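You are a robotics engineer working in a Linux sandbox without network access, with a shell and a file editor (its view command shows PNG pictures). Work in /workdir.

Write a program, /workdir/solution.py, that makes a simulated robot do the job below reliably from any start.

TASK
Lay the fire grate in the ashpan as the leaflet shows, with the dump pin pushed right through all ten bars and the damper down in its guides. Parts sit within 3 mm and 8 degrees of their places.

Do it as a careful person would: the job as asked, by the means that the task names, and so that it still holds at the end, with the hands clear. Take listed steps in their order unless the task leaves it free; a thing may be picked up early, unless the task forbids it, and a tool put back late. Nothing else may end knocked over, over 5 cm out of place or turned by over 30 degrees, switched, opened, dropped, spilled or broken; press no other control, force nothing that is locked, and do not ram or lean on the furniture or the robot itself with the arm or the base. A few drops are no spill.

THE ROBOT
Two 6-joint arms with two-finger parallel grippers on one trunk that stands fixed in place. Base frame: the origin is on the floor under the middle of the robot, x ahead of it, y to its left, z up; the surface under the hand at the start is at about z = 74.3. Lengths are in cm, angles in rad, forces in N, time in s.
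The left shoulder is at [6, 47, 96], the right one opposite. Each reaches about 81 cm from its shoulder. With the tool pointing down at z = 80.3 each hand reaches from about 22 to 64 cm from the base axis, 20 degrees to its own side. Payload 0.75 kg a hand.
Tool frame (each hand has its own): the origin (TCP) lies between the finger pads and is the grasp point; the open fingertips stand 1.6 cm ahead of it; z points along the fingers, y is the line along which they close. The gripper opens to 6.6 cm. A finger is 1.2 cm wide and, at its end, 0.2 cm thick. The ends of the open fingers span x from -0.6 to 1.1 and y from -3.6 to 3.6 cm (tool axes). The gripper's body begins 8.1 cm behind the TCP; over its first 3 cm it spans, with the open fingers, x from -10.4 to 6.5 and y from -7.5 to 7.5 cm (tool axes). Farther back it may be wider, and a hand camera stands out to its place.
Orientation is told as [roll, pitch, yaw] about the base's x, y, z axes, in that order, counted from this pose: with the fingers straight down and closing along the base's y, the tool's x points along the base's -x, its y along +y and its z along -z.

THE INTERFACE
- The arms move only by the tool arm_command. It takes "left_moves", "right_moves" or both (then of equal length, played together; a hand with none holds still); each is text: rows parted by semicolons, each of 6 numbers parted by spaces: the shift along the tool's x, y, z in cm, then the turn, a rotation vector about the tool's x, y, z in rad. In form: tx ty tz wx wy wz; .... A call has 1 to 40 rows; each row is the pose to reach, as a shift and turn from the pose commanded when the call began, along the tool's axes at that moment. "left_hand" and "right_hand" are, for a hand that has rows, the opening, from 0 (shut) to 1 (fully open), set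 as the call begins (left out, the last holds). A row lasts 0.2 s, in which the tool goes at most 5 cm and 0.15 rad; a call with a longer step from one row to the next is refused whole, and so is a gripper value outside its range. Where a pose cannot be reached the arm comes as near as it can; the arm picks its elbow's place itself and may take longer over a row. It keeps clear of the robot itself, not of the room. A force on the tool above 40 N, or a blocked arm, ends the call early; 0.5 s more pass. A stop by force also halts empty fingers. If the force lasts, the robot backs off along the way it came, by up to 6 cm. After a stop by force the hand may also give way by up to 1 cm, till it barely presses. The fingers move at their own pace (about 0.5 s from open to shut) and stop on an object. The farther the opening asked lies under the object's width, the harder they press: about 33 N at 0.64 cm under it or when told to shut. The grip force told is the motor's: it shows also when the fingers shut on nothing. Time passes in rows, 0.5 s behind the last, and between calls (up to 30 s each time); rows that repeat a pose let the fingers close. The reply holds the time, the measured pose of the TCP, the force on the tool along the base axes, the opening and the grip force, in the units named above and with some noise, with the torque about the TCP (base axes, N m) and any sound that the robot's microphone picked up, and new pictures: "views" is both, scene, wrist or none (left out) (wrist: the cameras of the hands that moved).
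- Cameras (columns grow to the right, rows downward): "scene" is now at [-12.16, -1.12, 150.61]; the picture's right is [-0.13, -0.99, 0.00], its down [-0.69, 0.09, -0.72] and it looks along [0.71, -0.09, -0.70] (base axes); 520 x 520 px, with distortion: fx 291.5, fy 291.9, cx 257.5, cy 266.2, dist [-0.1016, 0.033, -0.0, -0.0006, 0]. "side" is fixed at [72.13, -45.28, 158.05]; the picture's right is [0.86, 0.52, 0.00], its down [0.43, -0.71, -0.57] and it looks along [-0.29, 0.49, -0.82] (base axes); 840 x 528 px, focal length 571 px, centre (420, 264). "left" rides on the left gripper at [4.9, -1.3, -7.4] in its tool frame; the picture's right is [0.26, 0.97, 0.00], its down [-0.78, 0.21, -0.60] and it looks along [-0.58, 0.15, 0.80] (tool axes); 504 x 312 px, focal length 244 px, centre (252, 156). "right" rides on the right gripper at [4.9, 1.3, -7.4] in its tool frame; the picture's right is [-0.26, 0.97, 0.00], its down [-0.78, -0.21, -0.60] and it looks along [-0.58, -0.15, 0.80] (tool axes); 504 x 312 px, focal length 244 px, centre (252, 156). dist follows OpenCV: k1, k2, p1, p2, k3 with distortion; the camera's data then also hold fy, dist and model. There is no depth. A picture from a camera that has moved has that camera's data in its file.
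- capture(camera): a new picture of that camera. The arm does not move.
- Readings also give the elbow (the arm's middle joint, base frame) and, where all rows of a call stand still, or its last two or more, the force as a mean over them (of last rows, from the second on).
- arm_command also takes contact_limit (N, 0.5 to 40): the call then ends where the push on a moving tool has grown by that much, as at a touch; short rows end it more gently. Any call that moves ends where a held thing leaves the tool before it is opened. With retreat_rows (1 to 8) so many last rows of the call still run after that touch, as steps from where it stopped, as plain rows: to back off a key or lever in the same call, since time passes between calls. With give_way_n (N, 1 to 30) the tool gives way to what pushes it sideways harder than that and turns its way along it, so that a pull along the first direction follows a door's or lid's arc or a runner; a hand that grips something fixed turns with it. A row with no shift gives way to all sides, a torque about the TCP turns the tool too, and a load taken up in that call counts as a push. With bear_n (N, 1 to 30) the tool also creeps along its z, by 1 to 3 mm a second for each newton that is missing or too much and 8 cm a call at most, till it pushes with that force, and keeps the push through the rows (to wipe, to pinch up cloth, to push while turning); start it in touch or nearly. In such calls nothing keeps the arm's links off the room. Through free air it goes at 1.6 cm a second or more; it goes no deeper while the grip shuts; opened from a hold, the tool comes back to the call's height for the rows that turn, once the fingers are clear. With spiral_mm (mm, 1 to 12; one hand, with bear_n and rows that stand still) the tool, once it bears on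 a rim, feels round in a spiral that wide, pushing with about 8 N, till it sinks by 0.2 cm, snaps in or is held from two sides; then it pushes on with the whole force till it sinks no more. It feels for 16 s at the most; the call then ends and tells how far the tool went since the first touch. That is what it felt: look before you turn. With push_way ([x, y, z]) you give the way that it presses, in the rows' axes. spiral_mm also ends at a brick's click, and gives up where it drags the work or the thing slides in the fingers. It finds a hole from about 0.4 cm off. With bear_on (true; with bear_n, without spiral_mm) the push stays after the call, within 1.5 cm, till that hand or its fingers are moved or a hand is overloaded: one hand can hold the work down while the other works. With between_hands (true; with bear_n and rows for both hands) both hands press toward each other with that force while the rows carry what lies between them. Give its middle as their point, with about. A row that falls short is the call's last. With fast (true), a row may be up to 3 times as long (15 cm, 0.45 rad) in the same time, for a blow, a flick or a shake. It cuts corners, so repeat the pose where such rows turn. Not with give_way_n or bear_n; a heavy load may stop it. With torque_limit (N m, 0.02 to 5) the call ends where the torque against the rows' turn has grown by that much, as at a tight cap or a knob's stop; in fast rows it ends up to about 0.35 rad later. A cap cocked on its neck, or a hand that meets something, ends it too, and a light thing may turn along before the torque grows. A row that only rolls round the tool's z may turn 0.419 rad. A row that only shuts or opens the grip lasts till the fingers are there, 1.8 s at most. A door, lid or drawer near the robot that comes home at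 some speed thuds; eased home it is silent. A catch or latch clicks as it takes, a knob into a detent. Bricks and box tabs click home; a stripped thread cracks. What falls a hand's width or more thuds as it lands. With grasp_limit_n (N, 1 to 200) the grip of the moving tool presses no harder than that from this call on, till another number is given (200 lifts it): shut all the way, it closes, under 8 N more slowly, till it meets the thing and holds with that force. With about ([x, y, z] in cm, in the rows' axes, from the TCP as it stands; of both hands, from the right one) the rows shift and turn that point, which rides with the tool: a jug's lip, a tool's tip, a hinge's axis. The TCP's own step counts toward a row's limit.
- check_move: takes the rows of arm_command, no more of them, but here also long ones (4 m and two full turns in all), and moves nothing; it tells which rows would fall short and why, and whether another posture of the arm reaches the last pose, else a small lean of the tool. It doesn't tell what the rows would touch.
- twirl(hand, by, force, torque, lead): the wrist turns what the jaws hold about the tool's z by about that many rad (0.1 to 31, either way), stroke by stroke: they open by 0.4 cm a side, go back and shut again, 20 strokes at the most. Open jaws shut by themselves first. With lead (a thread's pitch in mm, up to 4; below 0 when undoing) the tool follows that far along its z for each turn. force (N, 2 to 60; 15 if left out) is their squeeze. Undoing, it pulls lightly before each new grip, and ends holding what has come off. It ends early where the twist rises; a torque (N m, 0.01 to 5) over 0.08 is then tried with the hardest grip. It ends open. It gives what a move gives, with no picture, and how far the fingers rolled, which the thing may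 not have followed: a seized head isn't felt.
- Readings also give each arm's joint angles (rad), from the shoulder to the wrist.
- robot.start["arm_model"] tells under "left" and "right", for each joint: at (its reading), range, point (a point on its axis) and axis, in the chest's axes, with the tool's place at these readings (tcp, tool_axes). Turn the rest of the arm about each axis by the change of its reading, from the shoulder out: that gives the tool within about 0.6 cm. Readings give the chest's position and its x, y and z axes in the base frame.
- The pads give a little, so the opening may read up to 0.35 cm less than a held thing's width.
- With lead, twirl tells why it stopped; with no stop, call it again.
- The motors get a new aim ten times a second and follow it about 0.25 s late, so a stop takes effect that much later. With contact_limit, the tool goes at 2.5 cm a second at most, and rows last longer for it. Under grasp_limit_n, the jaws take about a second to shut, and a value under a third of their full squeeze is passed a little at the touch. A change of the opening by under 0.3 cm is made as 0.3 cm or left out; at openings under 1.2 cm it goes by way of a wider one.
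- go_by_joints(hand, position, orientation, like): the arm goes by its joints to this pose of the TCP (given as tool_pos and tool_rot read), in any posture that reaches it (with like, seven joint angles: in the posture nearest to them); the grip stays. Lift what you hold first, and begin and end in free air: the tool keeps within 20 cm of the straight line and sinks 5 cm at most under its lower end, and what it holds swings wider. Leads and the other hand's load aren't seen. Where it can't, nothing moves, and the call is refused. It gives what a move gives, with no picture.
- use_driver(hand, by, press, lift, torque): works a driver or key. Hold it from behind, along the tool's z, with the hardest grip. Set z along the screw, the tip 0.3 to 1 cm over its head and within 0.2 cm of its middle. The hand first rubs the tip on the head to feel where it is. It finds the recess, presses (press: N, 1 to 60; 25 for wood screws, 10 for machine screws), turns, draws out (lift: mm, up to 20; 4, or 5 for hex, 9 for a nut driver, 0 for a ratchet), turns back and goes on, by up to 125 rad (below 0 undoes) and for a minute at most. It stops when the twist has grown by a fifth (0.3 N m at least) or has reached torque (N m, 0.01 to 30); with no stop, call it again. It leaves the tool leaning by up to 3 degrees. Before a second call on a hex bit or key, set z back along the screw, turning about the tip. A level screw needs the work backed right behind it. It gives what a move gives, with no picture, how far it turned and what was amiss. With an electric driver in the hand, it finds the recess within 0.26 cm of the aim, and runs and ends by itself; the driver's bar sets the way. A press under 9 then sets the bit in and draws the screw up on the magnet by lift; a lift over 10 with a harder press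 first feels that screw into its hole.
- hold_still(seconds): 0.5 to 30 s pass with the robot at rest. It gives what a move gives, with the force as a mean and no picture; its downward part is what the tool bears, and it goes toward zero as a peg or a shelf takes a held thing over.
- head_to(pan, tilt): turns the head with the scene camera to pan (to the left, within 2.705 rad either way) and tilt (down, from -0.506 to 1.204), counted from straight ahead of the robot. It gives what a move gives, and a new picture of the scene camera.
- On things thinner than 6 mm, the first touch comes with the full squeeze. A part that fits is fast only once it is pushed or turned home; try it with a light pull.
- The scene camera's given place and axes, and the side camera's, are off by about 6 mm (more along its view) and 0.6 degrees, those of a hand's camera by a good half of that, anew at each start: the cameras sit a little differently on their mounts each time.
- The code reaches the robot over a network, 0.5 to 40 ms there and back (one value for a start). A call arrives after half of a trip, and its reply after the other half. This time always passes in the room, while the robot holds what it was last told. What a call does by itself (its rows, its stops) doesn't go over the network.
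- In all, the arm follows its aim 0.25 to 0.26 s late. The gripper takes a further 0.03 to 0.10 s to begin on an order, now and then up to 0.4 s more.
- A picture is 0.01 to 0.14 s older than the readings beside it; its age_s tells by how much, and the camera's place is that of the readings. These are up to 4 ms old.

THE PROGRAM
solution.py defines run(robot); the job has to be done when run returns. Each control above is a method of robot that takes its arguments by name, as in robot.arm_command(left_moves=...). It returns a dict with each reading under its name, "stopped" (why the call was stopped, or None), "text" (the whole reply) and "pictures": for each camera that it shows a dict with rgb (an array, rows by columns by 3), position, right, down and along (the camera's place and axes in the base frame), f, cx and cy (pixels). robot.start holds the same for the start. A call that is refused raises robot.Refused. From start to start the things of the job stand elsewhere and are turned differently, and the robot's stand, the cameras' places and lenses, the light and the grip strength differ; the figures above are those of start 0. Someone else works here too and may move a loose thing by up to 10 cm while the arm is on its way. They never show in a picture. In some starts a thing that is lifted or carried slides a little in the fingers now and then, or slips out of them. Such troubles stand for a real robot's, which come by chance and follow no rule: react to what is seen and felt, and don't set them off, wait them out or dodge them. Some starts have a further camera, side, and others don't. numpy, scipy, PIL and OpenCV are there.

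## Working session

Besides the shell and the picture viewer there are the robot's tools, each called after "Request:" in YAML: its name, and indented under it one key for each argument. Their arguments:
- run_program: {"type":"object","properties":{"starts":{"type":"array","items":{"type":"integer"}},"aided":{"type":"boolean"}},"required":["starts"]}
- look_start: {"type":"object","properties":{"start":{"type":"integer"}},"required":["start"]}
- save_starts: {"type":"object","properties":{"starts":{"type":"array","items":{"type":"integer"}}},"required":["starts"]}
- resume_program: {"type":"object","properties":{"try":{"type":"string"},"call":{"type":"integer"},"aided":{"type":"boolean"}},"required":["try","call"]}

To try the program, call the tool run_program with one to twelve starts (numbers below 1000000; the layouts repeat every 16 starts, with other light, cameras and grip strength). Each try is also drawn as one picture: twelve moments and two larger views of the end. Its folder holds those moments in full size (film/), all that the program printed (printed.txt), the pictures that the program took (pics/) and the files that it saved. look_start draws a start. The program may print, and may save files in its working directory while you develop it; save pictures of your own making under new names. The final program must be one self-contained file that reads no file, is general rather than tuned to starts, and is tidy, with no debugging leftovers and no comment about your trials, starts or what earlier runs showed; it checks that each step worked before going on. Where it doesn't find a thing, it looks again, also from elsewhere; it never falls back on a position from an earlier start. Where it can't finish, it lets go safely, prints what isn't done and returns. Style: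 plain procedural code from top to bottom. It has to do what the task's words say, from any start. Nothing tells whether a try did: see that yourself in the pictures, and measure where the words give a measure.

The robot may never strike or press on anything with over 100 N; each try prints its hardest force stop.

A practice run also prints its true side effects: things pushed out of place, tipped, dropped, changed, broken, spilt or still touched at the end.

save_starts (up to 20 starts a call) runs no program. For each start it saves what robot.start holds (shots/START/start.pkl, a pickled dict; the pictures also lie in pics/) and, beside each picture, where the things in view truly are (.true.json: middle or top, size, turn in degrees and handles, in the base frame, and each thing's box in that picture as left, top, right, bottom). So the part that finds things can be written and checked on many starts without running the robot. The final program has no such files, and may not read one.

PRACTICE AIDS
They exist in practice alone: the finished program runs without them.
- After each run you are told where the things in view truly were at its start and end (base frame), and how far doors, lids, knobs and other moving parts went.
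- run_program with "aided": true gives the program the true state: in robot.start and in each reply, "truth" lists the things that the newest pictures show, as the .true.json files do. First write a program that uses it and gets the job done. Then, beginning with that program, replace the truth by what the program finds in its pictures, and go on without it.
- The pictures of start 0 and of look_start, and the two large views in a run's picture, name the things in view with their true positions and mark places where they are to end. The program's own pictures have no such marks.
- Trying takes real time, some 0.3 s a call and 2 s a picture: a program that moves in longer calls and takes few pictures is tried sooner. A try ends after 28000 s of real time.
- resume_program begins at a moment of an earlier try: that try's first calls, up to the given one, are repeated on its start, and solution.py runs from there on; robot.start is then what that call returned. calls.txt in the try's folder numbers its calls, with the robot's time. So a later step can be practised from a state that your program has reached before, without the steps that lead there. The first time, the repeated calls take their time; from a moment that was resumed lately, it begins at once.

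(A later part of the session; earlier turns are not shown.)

```bash
cd /workdir && cat src/a_math.py src/b_shapes.py src/e_setup.py
```

```text
"""Lay the fire grate: two bearers, ten bars, the dump pin and the damper.

Every part has a model of convex solids. The hand cameras fit the models' edges to their
pictures, and one Kalman filter keeps the parts' places and the arms' errors. Places are told
in the kit's frame: from the middle of the board's top, x away from the robot, y left, z up.
"""
from itertools import product
from types import SimpleNamespace as Record

import cv2
import numpy as np
from scipy.linalg import block_diag
from scipy.spatial import ConvexHull
from scipy.spatial.transform import Rotation

# ---------------------------------------------------------------- poses (4 x 4, cm and rad)

X, Y, Z = np.eye(3)
BOTH = (-1, 1)


def turn(vector):
    return cv2.Rodrigues(np.array(vector, float))[0]


def turn_of(matrix):
    return Rotation.from_matrix(matrix).as_rotvec()


def pose(place=(0, 0, 0), axes=np.eye(3)):
    result = np.eye(4)
    result[:3, :3], result[:3, 3] = axes, place
    return result


def turned(vector):
    return pose(axes=turn(vector))


def inverse(a):
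    return pose(-a[:3, :3].T @ a[:3, 3], a[:3, :3].T)


def apply(a, points):
    return np.asarray(points, float) @ a[:3, :3].T + a[:3, 3]


def nudged(a, step):
    """The pose shifted, and turned about its own origin, along the outer axes."""
    return pose(a[:3, 3] + step[:3], turn(step[3:]) @ a[:3, :3])


def between(a, b):
    """The step that nudges pose a to pose b."""
    return np.r_[b[:3, 3] - a[:3, 3], turn_of(b[:3, :3] @ a[:3, :3].T)]


def raised(a, height):
    return pose(Z * height) @ a


def unit(v):
    return v / np.maximum(np.linalg.norm(v, axis=-1, keepdims=True), 1e-9)


def twists(point, axes=np.eye(3)):
    """What shifts along these axes, and turns about them through the point, do at the origin."""
    return np.block([[axes, np.cross(point, axes.T).T], [np.zeros((3, 3)), axes]])


def spread(shift, angle):
    """The covariance of a nudge with these standard deviations."""
    return np.diag(np.r_[np.ones(3) * shift, np.ones(3) * angle] ** 2)


# ---------------------------------------------------------------- shapes

# Rough colours of upward and of upright faces. They only tell which way an edge's contrast goes.
COLOURS = dict(
    board=((215, 185, 138), (130, 105, 70)), holder=((128, 104, 80), (76, 57, 38)),
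    pan=((115, 124, 126), (60, 66, 65)), bar=((122, 120, 115), (66, 60, 53)),
    bearer=((215, 215, 205), (105, 96, 80)), pin=((200, 200, 192), (200, 200, 192)),
    brass=((195, 150, 55), (195, 150, 55)), red=((165, 48, 40), (98, 26, 24)),
    robot=((60, 62, 62), (60, 62, 62)), mat=((98, 100, 104), (98, 100, 104)),
    table=((80, 118, 90), (80, 118, 90)), unknown=((115, 118, 115), (115, 118, 115)))
STUFF = {name: number for number, name in enumerate(COLOURS)}
PALETTE = np.array(list(COLOURS.values()), float)


def solid(points, stuff):
    """The convex hull of the points. An edge is its two ends and its two faces' normals."""
    hull = ConvexHull(np.array(points, float))
    corners = hull.points[hull.vertices]
    planes = hull.equations[np.unique(hull.equations.round(3) + 0.0, axis=0, return_index=True)[1]]
    on = np.abs(corners @ planes[:, :3].T + planes[:, 3]) < 2e-3
    edges = [(corners[i], corners[j], *planes[on[i] & on[j], :3][:2])
             for i in range(len(corners)) for j in range(i) if (on[i] & on[j]).sum() >= 2]
    return Record(corners=corners, planes=planes, edges=np.array(edges), stuff=STUFF[stuff])


def box(xs, ys, zs, stuff):
    return solid(list(product(xs, ys, zs)), stuff)


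def plate_yz(xs, outline, stuff):
    return solid([(x, y, z) for x in xs for y, z in outline], stuff)


def plate_xz(ys, outline, stuff):
    return solid([(x, y, z) for y in ys for x, z in outline], stuff)


def mirrored(outline, middle=0.0):
    return [(middle + side * across, up) for side in BOTH for across, up in outline]


def rod(axis, rings, stuff, through=(0, 0, 0)):
    round_it = [np.cos(a) * np.roll(axis, 1) + np.sin(a) * np.roll(axis, 2)
                for a in np.arange(12) * np.pi / 6]
    return solid([through + axis * along + radius * way
                  for along, radius in rings for way in round_it], stuff)


def shape_of(solids, spacing=0.4):
    def stacked(arrays):
        most = max(map(len, arrays))
        return np.array([np.vstack([a, np.repeat(a[:1], most - len(a), 0)]) for a in arrays])

    edges = np.vstack([s.edges for s in solids])
    corners = stacked([s.corners for s in solids])
    dots = np.vstack([np.linspace(a, b, 2 + int(np.linalg.norm(b - a) / spacing))
                      for a, b in edges[:, :2]])
    return Record(planes=stacked([s.planes for s in solids]), corners=corners, edges=edges,
                  low=corners.min(1), high=corners.max(1), dots=np.unique(dots.round(3), axis=0),
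                  middle=(dots.max(0) + dots.min(0)) / 2, half=(dots.max(0) - dots.min(0)) / 2,
                  stuff=np.array([s.stuff for s in solids]))


NOTCH_PITCH = 1.66
BAR_HOLDERS = [side * (12.8 + 2.9 * k) for side in BOTH for k in range(5)]


def board_solids():
    solids = [box((-16, 16), (-27, 27), (-1.2, 0), "board")]
    for end, side in product(BOTH, BOTH):
        solids += [box((3.52 * end, 4.48 * end), (y + 0.46 * side, y + 1.02 * side), (0, 0.76),
                       "holder") for y in BAR_HOLDERS]
        solids += [box((12.5 + 0.33 * side, 12.5 + 0.87 * side), (y + 5.24 * end, y + 6.76 * end),
                       (0, 1.08), "holder") for y in (-13.5, 13.5)]
        solids.append(box((-11.55 + 0.19 * side, -11.55 + 0.77 * side),
                          (-15 + 3.23 * end, -15 + 4.77 * end), (0, 1.6), "holder"))
        solids.append(box((-12.6 + 0.34 * side, -12.6 + 0.95 * side),
                          (12.75 + 5.68 * end, 12.75 + 6.82 * end), (0, 2), "holder"))
    return solids + [box((-12.94, -12.26), (y - 0.57, y + 0.57), (0, 1.45), "holder")
                     for y in (6.5, 19)]


def pan_solids():
    solids = [box((-6.75, 6.75), (-9, 9), (0, 0.5), "pan"),
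              box((-7.5, -6.75), (-6.08, 6.08), (0, 0.5), "pan"),
              box((6.36, 6.75), (-8.6, 8.6), (0.5, 6.18), "pan"),
              box((-6.75, -6.36), (-8.6, 8.6), (4.05, 6.18), "pan")]
    for end in BOTH:
        wall = (8.6 * end, 9 * end)
        solids += [box((-6.75, -6.36), (5.3 * end, 8.6 * end), (0.5, 4.05), "pan"),
                   box((-6.75, 6.75), wall, (0.5, 3.45), "pan"),
                   plate_xz(wall, mirrored([(3.64, 3.45), (3.64, 5.7), (3.46, 6.18)]), "pan"),
                   plate_xz(wall, mirrored([(1.4, 6.18), (1.4, 6.65), (1.05, 7)]), "pan"),
                   box((-7.5, -6.75), (6.08 * end, 6.6 * end), (0, 4.35), "pan"),
                   box((-7.5, -7.2), (5.42 * end, 6.08 * end), (0.5, 4), "pan")]
        corner = [(4.38, 3.45), (4.38, 5.7), (4.56, 6.18), (6.75, 6.18), (6.75, 3.45)]
        solids += [plate_xz(wall, [(side * x, z) for x, z in corner], "pan") for side in BOTH]
    return solids


def bearer_solids():
    faces = (-0.3, 0.3)
    tooth = [(0.35, 0.5), (0.35, 1.4), (0.14, 1.9)]
    return [plate_yz(faces, mirrored([(8.08, -1.9), (8.48, -1.18), (8.48, -0.6)]), "bearer"),
            box(faces, (-9.5, 9.5), (-0.6, 0.5), "bearer"),
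            *[plate_yz(faces, mirrored(tooth, k * NOTCH_PITCH), "bearer") for k in range(-5, 6)]]


def bar_solids():
    return [solid([(x, side * (0.37 + z / 15), z) for side in BOTH
                   for x, z in mirrored([(5.68, -1.2), (6.2, -0.36), (6.2, 1.2)])], "bar")]


def pin_solids():
    return [rod(Y, [(-10.9, 0.6), (-10.7, 0.8), (-9.2, 0.8)], "brass"),
            rod(Y, [(-9.2, 0.24), (9.3, 0.24), (10.9, 0.05)], "pin")]


def damper_solids():
    return [plate_yz((-0.15, 0.15), mirrored([(5.6, -2.2), (6, -1.7), (6, 2.2)]), "red"),
            rod(X, [(-0.7, 0.7), (-2.05, 0.7), (-2.25, 0.5)], "brass", 0.6 * Z),
            rod(X, [(-0.15, 0.35), (-0.7, 0.35)], "brass", 0.6 * Z)]


def finger_solids():
    """The finger on the tool's +y, shut."""
    def section(x, z):
        return [(x, 0.107 * (1.6 - z), z), (x, min(0.167 + 0.445 * (1.6 - z), 2.6), z)]

    wedge = [(x, 1.6 - d) for d in (0, 5.47, 6.9) for x in (0.78 + 0.2 * d, -0.22 - 0.369 * d)]
    root = [(1.8, -3.48), (2.58, -4.45), (2.73, -5.05), (2.1, -6.05), (2.1, -8), (-2, -8),
            (-2.75, -5.3)]
    return [solid([p for x, z in outline for p in section(x, z)], "robot")
            for outline in (wedge, root)]


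def hand_solids(side):
    """Rail, wrist, hand camera and the block opposite it, with a little to spare."""
    return [box((-2.7, 2.9), (-7.9, 7.9), (-10.9, -7.8), "robot"),
            box((-3.6, 3.6), (-3.6, 3.6), (-23, -10.9), "robot"),
            plate_xz((0.2 * side, 2.4 * side), [(2.9, -9.2), (2.9, -8.0), (5.4, -7.45), (6.8, -8.2),
                                                (5.8, -9.6)], "robot"),
            plate_xz((-2.5, 2.5), [(-3.6, -11.5), (-9.4, -9.9), (-10.8, -10.8), (-10.8, -12.6),
                                   (-7.4, -14.9), (-3.6, -13.8)], "robot")]


SHAPES = dict(board=shape_of(board_solids()), pan=shape_of(pan_solids()),
              bearer=shape_of(bearer_solids()), bar=shape_of(bar_solids()),
              pin=shape_of(pin_solids()), damper=shape_of(damper_solids()))
GROUND = shape_of([box((-17.5, 22), (-28, 28), (-1.5, -1.21), "mat"),
                   box((-19.5, 24), (-31, 31), (-4, -1.5), "table")], 1.0)
# Room that is left to what stands round the board, and to the robot's own stand.
SURROUNDINGS = shape_of([box((-15, 24), (30.3, 60), (-2, 6), "unknown"),
                         box((-15, 24), (-60, -29.5), (-2, 2), "unknown"),
                         box((23, 40), (-60, 60), (-2, 30), "unknown")], 2.0)
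STAND = shape_of([box((-20, 18), (-62, 62), (60, 83), "robot")], 2.0)
FINGERS = {side: shape_of([solid(s.corners * (1, side, 1), "robot") for s in finger_solids()])
           for side in BOTH}
HANDS = {side: shape_of(hand_solids(side), 1.0) for side in BOTH}
FOREARM = shape_of([box((-3.5, 3.5), (-3.5, 3.5), (-30, 2), "robot")], 2.0)
TIP = np.array([0.28, 0, 1.6])  # the middle of the fingertips in the tool's frame


# ---------------------------------------------------------------- setting up

# Where the board's holders would keep each kind of part. The cameras check every one.
HOLDERS = dict(pan=[pose()], bearer=[pose((12.5, y, 1.9)) for y in (-13.5, 13.5)],
               bar=[pose((0, y, 1.2)) for y in BAR_HOLDERS], pin=[pose((-12.6, 13.5, 1.7))],
               damper=[pose((-11.55, -15, 2.2), turn(-0.035 * Y))])
BOARD_TOP = 75.5


def new_job(robot):
    job = Record(robot=robot, arms=[], things=[], dice=np.random.default_rng(0),
                 errors=np.zeros(138), covariance=np.zeros((138, 138)))
    for number, (name, side) in enumerate((("right", 1), ("left", -1))):
        model, slot = robot.start["arm_model"][name], slice(24 * number, 24 * number + 24)
        root = np.array(robot.start["chest position"]) + model["point"][1]
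        job.arms.append(Record(name=name, side=side, root=root, slot=slot, errors=job.errors[slot],
                               shoulder=pose(root - (46, 0, BOARD_TOP)),
                               limits=np.array(model["range"], float)[JOINTS], halted=False))
        job.covariance[slot, slot] = block_diag(
            np.diag([0.012, 0.008, 0.008, 0.035, 0.025, 0.06]) ** 2, spread(0.5, 0.005),
            spread(0.15, 0.005), REST_SPREAD)
    take_readings(job, robot.start)
    for arm in job.arms:
        told = view_of(robot.start["pictures"][arm.name]).told
        arm.mount = inverse(pose(arm.root) @ forward(arm, arm.joints)[0]) @ told
    for kind, places in HOLDERS.items():
        for place in places:
            first = 48 + 6 * len(job.things)
            thing = Record(name=f"{kind} {len(job.things)}", kind=kind, shape=SHAPES[kind],
                           slot=slice(first, first + 6), errors=job.errors[first:first + 6],
                           shown=0, share=0, failures=0, missing=False)
            job.things.append(thing)
            set_place(job, thing, place, None, spread(0.06, 0.006))
    job.pan = job.things[0]
    return job


def find_board(picture):
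    """The board's pose in the base frame: where the most bare wood fills its outline."""
    xs, ys = np.arange(10, 100, 0.5), np.arange(-60, 60, 0.5)
    points = np.stack([*np.meshgrid(xs, ys, indexing="ij"), np.full((len(xs), len(ys)), BOARD_TOP)], 2)
    axes = np.array([picture["right"], picture["down"], picture["along"]])
    lens = np.array([[picture["f"], 0, picture["cx"] - 0.5],
                     [0, picture.get("fy", picture["f"]), picture["cy"] - 0.5], [0, 0, 1]])
    pixels = cv2.projectPoints((points.reshape(-1, 3) - picture["position"]) @ axes.T, 0 * X, 0 * X,
                               lens, np.array(picture.get("dist", np.zeros(5)), float))[0]
    plan = cv2.remap(picture["rgb"], pixels.reshape(len(xs), len(ys), 2).astype(np.float32), None,
                     cv2.INTER_LINEAR).astype(np.float32) + 8
    red, green, blue = plan.transpose(2, 0, 1)
    wood = np.float32((red > 1.15 * blue) & (red < 2.2 * blue) & (green > 0.76 * red)
                      & (green < 1.02 * red) & (red > 70))
    best = (0, None)
    grid = np.stack(np.meshgrid(*[np.arange(-38, 38.1, 0.5)] * 2, indexing="ij"), 2)
    for yaw in np.arange(-0.6, 0.61, 0.02):
        outside = (np.abs(grid @ turn(Z * yaw)[:2, :2]) - (16, 27)).max(2)
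        rim = np.float32(np.clip(-outside, -0.5, 0.5) * (np.abs(outside) < 3))
        score = cv2.filter2D(wood, -1, rim / rim.clip(0).sum(), borderType=cv2.BORDER_CONSTANT)
        row, column = np.unravel_index(score.argmax(), score.shape)
        if score.max() > best[0]:
            best = score.max(), pose((xs[row], ys[column], BOARD_TOP), turn(Z * yaw))
    return best[1] if best[0] > 0.35 else None


def place_kit(job, board):
    """Tell the arms' places in the kit's frame. What is wrong in the board's pose moves both."""
    moves = np.zeros((len(job.errors), 6))
    for arm in job.arms:
        arm.shoulder = inverse(board) @ pose(arm.root)
        moves[arm.slot][SHOULDER] = twists(-arm.shoulder[:3, 3])
    job.covariance += moves @ np.diag([1.2, 1.0, 0.3, 0.002, 0.002, 0.015]) ** 2 @ moves.T
    job.board = board
    job.board_drift = moves @ np.diag([0.012, 0.012, 0, 0, 0, 0.0004]) ** 2 @ moves.T
```

```bash
cd /workdir && cat src/c_arms.py src/f_clear.py
```

```text
# ---------------------------------------------------------------- the arms

FULL_OPENING = 6.6
UPPER_ARM, UPPER_ARM_BEND = np.hypot(30, 6), np.arctan2(6, 30)
FOREARM_LENGTH, HAND_LENGTH = 30.0, 20.0
JOINTS = [0, 1, 3, 4, 5, 6]  # the readings that belong to real joints
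FINGERS_DOWN = np.diag([-1.0, 1, -1])

# An arm's errors in the filter: joint offsets, the shoulder's place, the camera's place on the
# wrist, and a small rest that fades as the arm moves on.
BEND, SHOULDER, LENS, REST = (slice(k, k + 6) for k in (0, 6, 12, 18))
REST_SPREAD = spread(0.06, 0.0025)
SCATTER = np.array([0.8, 1.5, 2, 2, 2, 2]) * 1e-3  # how far a joint misses a small step


def forward(arm, joints):
    """The read tool pose in the shoulder's frame, each joint's twist, and the forearm's pose."""
    ways = [arm.side * Z, Y, Y, arm.side * Z, Y, arm.side * Z]
    links = [(0, 0, 0), (6, 0, 30), (0, 0, FOREARM_LENGTH), (0, 0, 0), (0, 0, 0),
             (0, 0, HAND_LENGTH)]
    frame, frames, columns = np.eye(4), [], []
    for angle, way, link in zip(joints, ways, links):
        axis = frame[:3, :3] @ way
        columns.append(np.r_[np.cross(frame[:3, 3], axis), axis])
        frame = frame @ turned(way * angle) @ pose(link)
        frames.append(frame)
    return frame, np.array(columns).T, frames[2]


def backward(arm, tool):
    """The joint angles for a tool pose in the shoulder's frame, the arm stretched if too far."""
    wrist = tool[:3, 3] - tool[:3, 2] * HAND_LENGTH
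    heading = np.arctan2(wrist[1], wrist[0])
    elbow = np.arccos(np.clip((wrist @ wrist - UPPER_ARM ** 2 - FOREARM_LENGTH ** 2)
                              / (2 * UPPER_ARM * FOREARM_LENGTH), -1, 1))
    lean = np.arctan2(np.hypot(*wrist[:2]), wrist[2]) - np.arctan2(
        FOREARM_LENGTH * np.sin(elbow), UPPER_ARM + FOREARM_LENGTH * np.cos(elbow))
    left = (turn(Z * heading) @ turn(Y * (lean + elbow))).T @ tool[:3, :3]
    return np.array([arm.side * heading, lean - UPPER_ARM_BEND, elbow + UPPER_ARM_BEND,
                     arm.side * np.arctan2(left[1, 2], left[0, 2]),
                     np.arccos(np.clip(left[2, 2], -1, 1)),
                     arm.side * np.arctan2(left[2, 1], -left[2, 0])])


def wrist_frames(arm, joints):
    """The arm's shoulder and the frame that carries its camera, as they truly stand."""
    shoulder = nudged(arm.shoulder, arm.errors[SHOULDER])
    carrier = shoulder @ forward(arm, joints + arm.errors[BEND])[0]
    return shoulder, nudged(carrier, arm.errors[REST])


def camera_pose(arm, joints):
    return wrist_frames(arm, joints)[1] @ nudged(arm.mount, arm.errors[LENS])


def tool_pose(arm, joints=None):
    return camera_pose(arm, arm.joints if joints is None else joints) @ inverse(arm.mount)


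def joints_for(arm, tool):
    """The readings at which the tool truly stands at this pose."""
    carrier = tool @ arm.mount @ inverse(nudged(arm.mount, arm.errors[LENS]))
    shoulder = nudged(arm.shoulder, arm.errors[SHOULDER])
    return backward(arm, inverse(shoulder) @ nudged(carrier, -arm.errors[REST])) - arm.errors[BEND]


def error_twists(arm, joints):
    """How each of the arm's errors moves its hand."""
    shoulder, carrier = wrist_frames(arm, joints)
    by_joint = twists(shoulder[:3, 3], shoulder[:3, :3]) @ forward(arm, joints + arm.errors[BEND])[1]
    return np.hstack([by_joint, twists(shoulder[:3, 3]),
                      twists(apply(carrier, arm.mount[:3, 3]), carrier[:3, :3]),
                      twists(carrier[:3, 3])])


def strain(arm, tool):
    """0 for a comfortable pose, growing toward the arm's limits, inf beyond them."""
    joints = joints_for(arm, tool)
    stretch = np.minimum(joints, joints + arm.errors[BEND])[2] - UPPER_ARM_BEND
    room = (np.minimum(joints - arm.limits[:, 0], arm.limits[:, 1] - joints) * (1, 4, 1, 1, 1, 1)).min()
    if stretch < 0.3 or room < 0.12 or joints[4] < 0.2 or abs(joints[3]) > 2.6:
        return np.inf
    return max(0, 0.72 - stretch) * 6 + max(0, 0.45 - joints[4]) * 3 + max(0, 0.3 - room) * 3


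def friction_band(arm):
    """How far each joint's command can change before the joint turns round."""
    reach = np.hypot(*forward(arm, arm.joints)[0][:2, 3])
    return np.array([4, 0.75 * reach, 14, 6, 8, 7]) * 1e-3


def take_readings(job, reply):
    for arm in job.arms:
        axes = Rotation.from_euler("xyz", reply[arm.name + "_tool_rot"]).as_matrix() @ FINGERS_DOWN
        arm.joints = backward(arm, pose(reply[arm.name + "_tool_pos"] - arm.root, axes))
        arm.opening = reply[arm.name + "_opening"]


def reset_command(job, arm):
    """Rows count from the commanded pose, so command one that is known. Needs free air."""
    arm.trail = np.array([-2, -4, -10, -7, -9, -1]) * 1e-3 - friction_band(arm) * (0, 1, 0, 0, 0, 0)
    arm.command = arm.joints + arm.trail + friction_band(arm) / 2
    aim = forward(arm, arm.command)[0]
    angles = Rotation.from_matrix(aim[:3, :3] @ FINGERS_DOWN).as_euler("xyz")
    try:
        take_readings(job, job.robot.go_by_joints(
            hand=arm.name, position=(aim[:3, 3] + arm.root).tolist(), orientation=angles.tolist(),
            like=np.insert(arm.command, 2, 0).tolist()))
        arm.adrift = False
    except job.robot.Refused:
        arm.adrift = True


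def send(job, arm, commands, opening=None):
    """Play commanded joint angles as rows. Gives why the call was cut short, or None."""
    origin, rows = inverse(forward(arm, arm.command)[0]), []
    for last, command in zip([arm.command] + commands, commands):
        count = rows_for(0.8 * between(forward(arm, last)[0], forward(arm, command)[0]), 3.0)
        rows += [between(np.eye(4), origin @ forward(arm, joints)[0])
                 for joints in np.linspace(last, command, count + 1)[1:]]
    order = {arm.name + "_moves": "; ".join(" ".join(f"{v:.5f}" for v in row) for row in rows)}
    if opening is not None:
        order[arm.name + "_hand"] = float(np.clip(opening / FULL_OPENING, 0, 1))
    before = tool_pose(arm)
    try:
        reply = job.robot.arm_command(**order)
    except job.robot.Refused:
        return "refused"
    take_readings(job, reply)
    fade_rest(job, arm, between(before, tool_pose(arm)))
    stop = reply["stopped"] or next((key for key in reply if "out of reach" in key), None)
    arm.command = commands[-1]
    for each in job.arms if stop else ():
        each.command, each.adrift = each.joints + each.trail + friction_band(each) / 2, True
    return stop


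def follow(job, arm, path, opening=None):
    """Bring the readings along a path of joint angles, one a row. False if the arm was stopped.

    Friction holds a joint back, so its command has to lead it: by arm.trail while its angle
    falls, and by the friction band more while it grows. Every move measures that anew. In a
    stretched arm friction alone can read as the force limit, so there the move goes on. After
    any other stop the arm stays halted until it is freed.
    """
    stops = 0
    while len(path) and not arm.halted:
        start, band = arm.joints, friction_band(arm)
        lead, last, way = arm.command - start, start, np.zeros(6)
        commands = []
        for joints in path[:20]:
            going = np.abs(joints - last) > SCATTER * 0.7
            way = np.where(going, np.sign(joints - last), way)
            last = np.where(going, joints, last)
            commands.append(last + np.where(way == 0, lead, arm.trail + band * (way > 0)))
        stop = send(job, arm, commands + commands[-1:] * 2, opening)
        if stop:
            stops += 1
            arm.halted = "force" not in stop or arm.joints[2] > 1.4 or stops > 8
            path = path[np.linalg.norm(path[:20] - arm.joints, axis=1).argmin():]
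            continue
        lead, band = arm.command - arm.joints, friction_band(arm)
        went = (arm.joints - start) * np.sign(last - start) > 3e-3
        slid = np.where(went & (way != 0), lead - band * (way > 0), arm.trail)
        arm.trail, path = np.clip(slid, lead - band, lead), path[20:]
    return not arm.halted


def rows_for(step, pace):
    """How many rows a nudge takes, at about pace cm a row."""
    return int(np.ceil(max(np.linalg.norm(step[:3]) / pace, np.linalg.norm(step[3:]) / 0.1, 1)))


def glide(job, arm, goal, pace=0.5, opening=None):
    """Move the tool straight to the goal."""
    start = tool_pose(arm)
    step = between(start, goal)
    count = rows_for(step, pace)
    path = [joints_for(arm, nudged(start, step * (k + 1) / count)) for k in range(count)]
    return follow(job, arm, path, opening)


def miss(arm, goal, point=TIP):
    """The nudge, about a point of the tool's frame, that the tool still lacks."""
    return between(tool_pose(arm) @ pose(point), goal @ pose(point))


def settle(job, arm, goal, frame, tolerance, tries=6):
    """Creep until a frame that rides on the tool stands at the goal, within tolerances along the
    goal's axes. Each step uses only the joints that will gain more than they scatter."""
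    scale = np.kron(np.eye(2), goal[:3, :3].T) / np.array(tolerance)[:, None]
    for left in range(tries, -1, -1):
        here = tool_pose(arm) @ frame
        lack = scale @ between(here, goal)
        if np.abs(lack).max() < 1 or not left:
            break
        effect = scale @ twists(-here[:3, 3]) @ error_twists(arm, arm.joints)[:, BEND]
        ahead = arm.command - arm.joints - arm.trail
        best = np.inf, None
        for used in list(product((0, 1), repeat=6))[1:]:
            some = effect * used
            step = np.linalg.solve(some.T @ some + 400 * np.eye(6), some.T @ lack)
            slack = np.where(step > 0, friction_band(arm) - ahead, ahead).clip(0)
            scatter = SCATTER + slack * (0.2, 0.08, 0.25, 0.25, 0.3, 0.25)
            left_over = np.sum((lack - some @ step) ** 2) + np.sum((some * scatter) ** 2)
            best = min(best, (left_over, step), key=lambda pair: pair[0])
        count = int(np.ceil(np.abs(best[1]).max() / 0.03))
        if not follow(job, arm, [arm.joints + best[1] * (k + 1) / count for k in range(count)]):
            return False
    return np.abs(lack).max() < 1.5


def relax(job, arm, trail):
    """Take back the lead that the command has built up against something in the way."""
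    arm.trail = trail
    send(job, arm, [arm.joints + trail + friction_band(arm) / 2] * 3)


def set_opening(job, arm, opening):
    for _ in range(3):
        if not send(job, arm, [arm.command] * 4, opening):
            break




# ---------------------------------------------------------------- keeping clear

CARRIED = spread((0.3, 0.01, 0.3), (0.005, 0.05, 0.005))  # how a part may slide between the pads


def distance_to(shape, points, reach):
    """The points' least distance from the shape (below 0 inside it), or reach if that is less."""
    margin = max(reach, 0)
    points = points[(np.abs(points - shape.middle) < shape.half + margin).all(1)]
    point, which = np.nonzero(((points[:, None] > shape.low - margin)
                               & (points[:, None] < shape.high + margin)).all(2))
    planes = shape.planes[which]
    beyond = np.einsum("ijk,ik->ij", planes[..., :3], points[point]) + planes[..., 3]
    return beyond.max(1).min(initial=reach)


def gap(these, those, reach):
    """The least distance between two lists of bodies, or reach if that is less."""
    def bounds(bodies):
        return (np.array([apply(place, shape.middle) for shape, place in bodies]),
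                np.array([np.abs(place[:3, :3]) @ shape.half for shape, place in bodies]))

    (here, this_half), (there, that_half) = bounds(these), bounds(those)
    apart = (np.abs(here[:, None] - there) - this_half[:, None] - that_half).max(2)
    for i, j in np.argwhere(apart < reach):
        (this, this_place), (that, that_place) = these[i], those[j]
        relative = inverse(that_place) @ this_place
        reach = distance_to(that, apply(relative, this.dots), reach)
        reach = distance_to(this, apply(inverse(relative), that.dots), reach)
    return reach


def obstacles(job, without=None):
    """Everything that stands still, but for one part."""
    return ([(shape, np.eye(4)) for shape in (SHAPES["board"], GROUND, SURROUNDINGS)]
            + [(STAND, inverse(job.board))]
            + [(t.shape, place_of(job, t)) for t in located(job)
               if t is not without and t.on not in job.arms])


def in_hand(thing):
    return nudged(thing.pose, thing.errors)


def load_of(job, arm):
    return next((thing for thing in job.things if thing.on is arm), None)


def laden_bodies(job, arm, joints):
    load = load_of(job, arm)
    return arm_bodies(arm, joints) + (
        [(load.shape, tool_pose(arm, joints) @ in_hand(load))] if load else [])


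def joint_path(arm, stops):
    """Rows of at most about 2.5 cm and 0.1 rad through these joint angles."""
    path = []
    for start, end in zip(stops, stops[1:]):
        poses = [forward(arm, joints)[0] for joints in np.linspace(start, end, 7)]
        count = max(rows_for(6 * between(a, b), 2.5) for a, b in zip(poses, poses[1:]))
        path += list(np.linspace(start, end, count + 1)[1:]) if (start != end).any() else []
    return path


def lifted(joints, angle):
    """The arm swung up at its shoulder, the hand's lean kept as far as the wrist allows."""
    return joints + angle * np.array([0, -1, 0, 0, np.cos(joints[3]) * (joints[4] < 1.7), 0])


def departures(start, end):
    """The ways to set out. In a stretched arm the friction of shoulder and elbow, turning against
    each other, reads as the force limit. So it had better swing up first and bend after."""
    bend = min(end[2], 0.9) - start[2]
    if bend < 0.05:
        return [[start]]
    up = lifted(start, 0.6 * bend)
    return [[start, up, up + bend * np.array([0, 0.05, 1, 0, -np.cos(up[3]), 0])], [start]]


def route(job, arm, end):
    """A clear path to these joint angles, over the top if need be, or None."""
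    start, partner = arm.joints, other(job, arm)
    around = obstacles(job) + laden_bodies(job, partner, partner.joints)
    rooms = [0.7 * max(gap(laden_bodies(job, arm, joints), around, 2), 0.1) - 0.25
             for joints in (start, end)]

    def clear(joints):
        need = min(margin, *(room + 4 * np.linalg.norm(joints - stop)
                             for room, stop in zip(rooms, (start, end))))
        return gap(laden_bodies(job, arm, joints), around, need) >= need

    swings = sorted(product((0, 0.04, 0.09, 0.16, 0.28), repeat=2), key=sum)
    for first, margin in product(departures(start, end), (2.0, 1.0)):
        ways = [[lifted(first[-1], up), lifted(end, down)] for up, down in swings]
        ways += [[lifted(first[-1], up), (start + end + bulge * parked(arm)) / (2 + bulge),
                  lifted(end, up)] for bulge in (1, 3, 20) for up in (0, 0.09, 0.2)]
        for stops in ways:
            path = joint_path(arm, [*first, *stops, end])
            if all(map(clear, path[2::3])) and all(map(clear, path)):
                return path
    return None


def parked(arm):
    return backward(arm, pose((21, 7 * arm.side, 6), FINGERS_DOWN))


def go_to(job, arm, end, opening=None):
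    """Travel to these joint angles. False if there is no way or the arm was stopped."""
    partner = other(job, arm)
    arm.opening = opening or arm.opening
    path = route(job, arm, end)
    crowded = gap(laden_bodies(job, arm, end), arm_bodies(partner), 2) < 2
    if (path is None or crowded) and not load_of(job, partner):
        follow(job, partner, route(job, partner, parked(partner)) or [])
        path = route(job, arm, end)
    arrived = path is not None and follow(job, arm, path, opening)
    if load_of(job, arm):
        loosen(job, load_of(job, arm), CARRIED)
    return arrived


def travel(job, arm, goal, opening=None):
    return go_to(job, arm, joints_for(arm, goal), opening)


def park(job, arm):
    return np.abs(arm.joints - parked(arm)).max() < 0.1 or go_to(job, arm, parked(arm))


def vantage(job, arm, target, wish, distance, around, room=2.5):
    """A clear pose from which the hand's camera sees the target, looking about along wish."""
    sight = unit(TIP + 0.5 * X - arm.mount[:3, 3])
    choices = []
    for yaw, pitch, roll in product(np.arange(-12, 12) * np.pi / 12, np.arange(-2, 5) * 0.25,
                                    (-0.5, -0.25, 0, 0.25, 0.5)):
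        axes = turn(Z * yaw) @ turn(-Y * pitch) @ turn(X * roll) @ FINGERS_DOWN
        astray = np.linalg.norm(axes @ sight - unit(np.array(wish, float)))
        if astray < 0.9:
            tool = pose(target - axes @ (sight * distance + arm.mount[:3, 3]), axes)
            cost = 3 * astray + 0.5 * abs(roll) + 0.2 * abs(yaw) + strain(arm, tool)
            choices.append((cost, len(choices), tool))
    for cost, _, tool in sorted(choices):
        if cost < np.inf and gap(hand_bodies(arm, tool, FULL_OPENING), around, room) >= room:
            return tool
    return None


def look_at(job, arm, target, wish, distance, around=(), room=2.5):
    """Bring the open hand's camera to see the target. Gives the picture, or None."""
    partner = other(job, arm)
    around = [*around, *obstacles(job), *laden_bodies(job, partner, partner.joints)]
    tool = vantage(job, arm, np.array(target, float), wish, distance, around, room)
    if tool is None or not travel(job, arm, tool, FULL_OPENING):
        return None
    return snap(job, arm)
```

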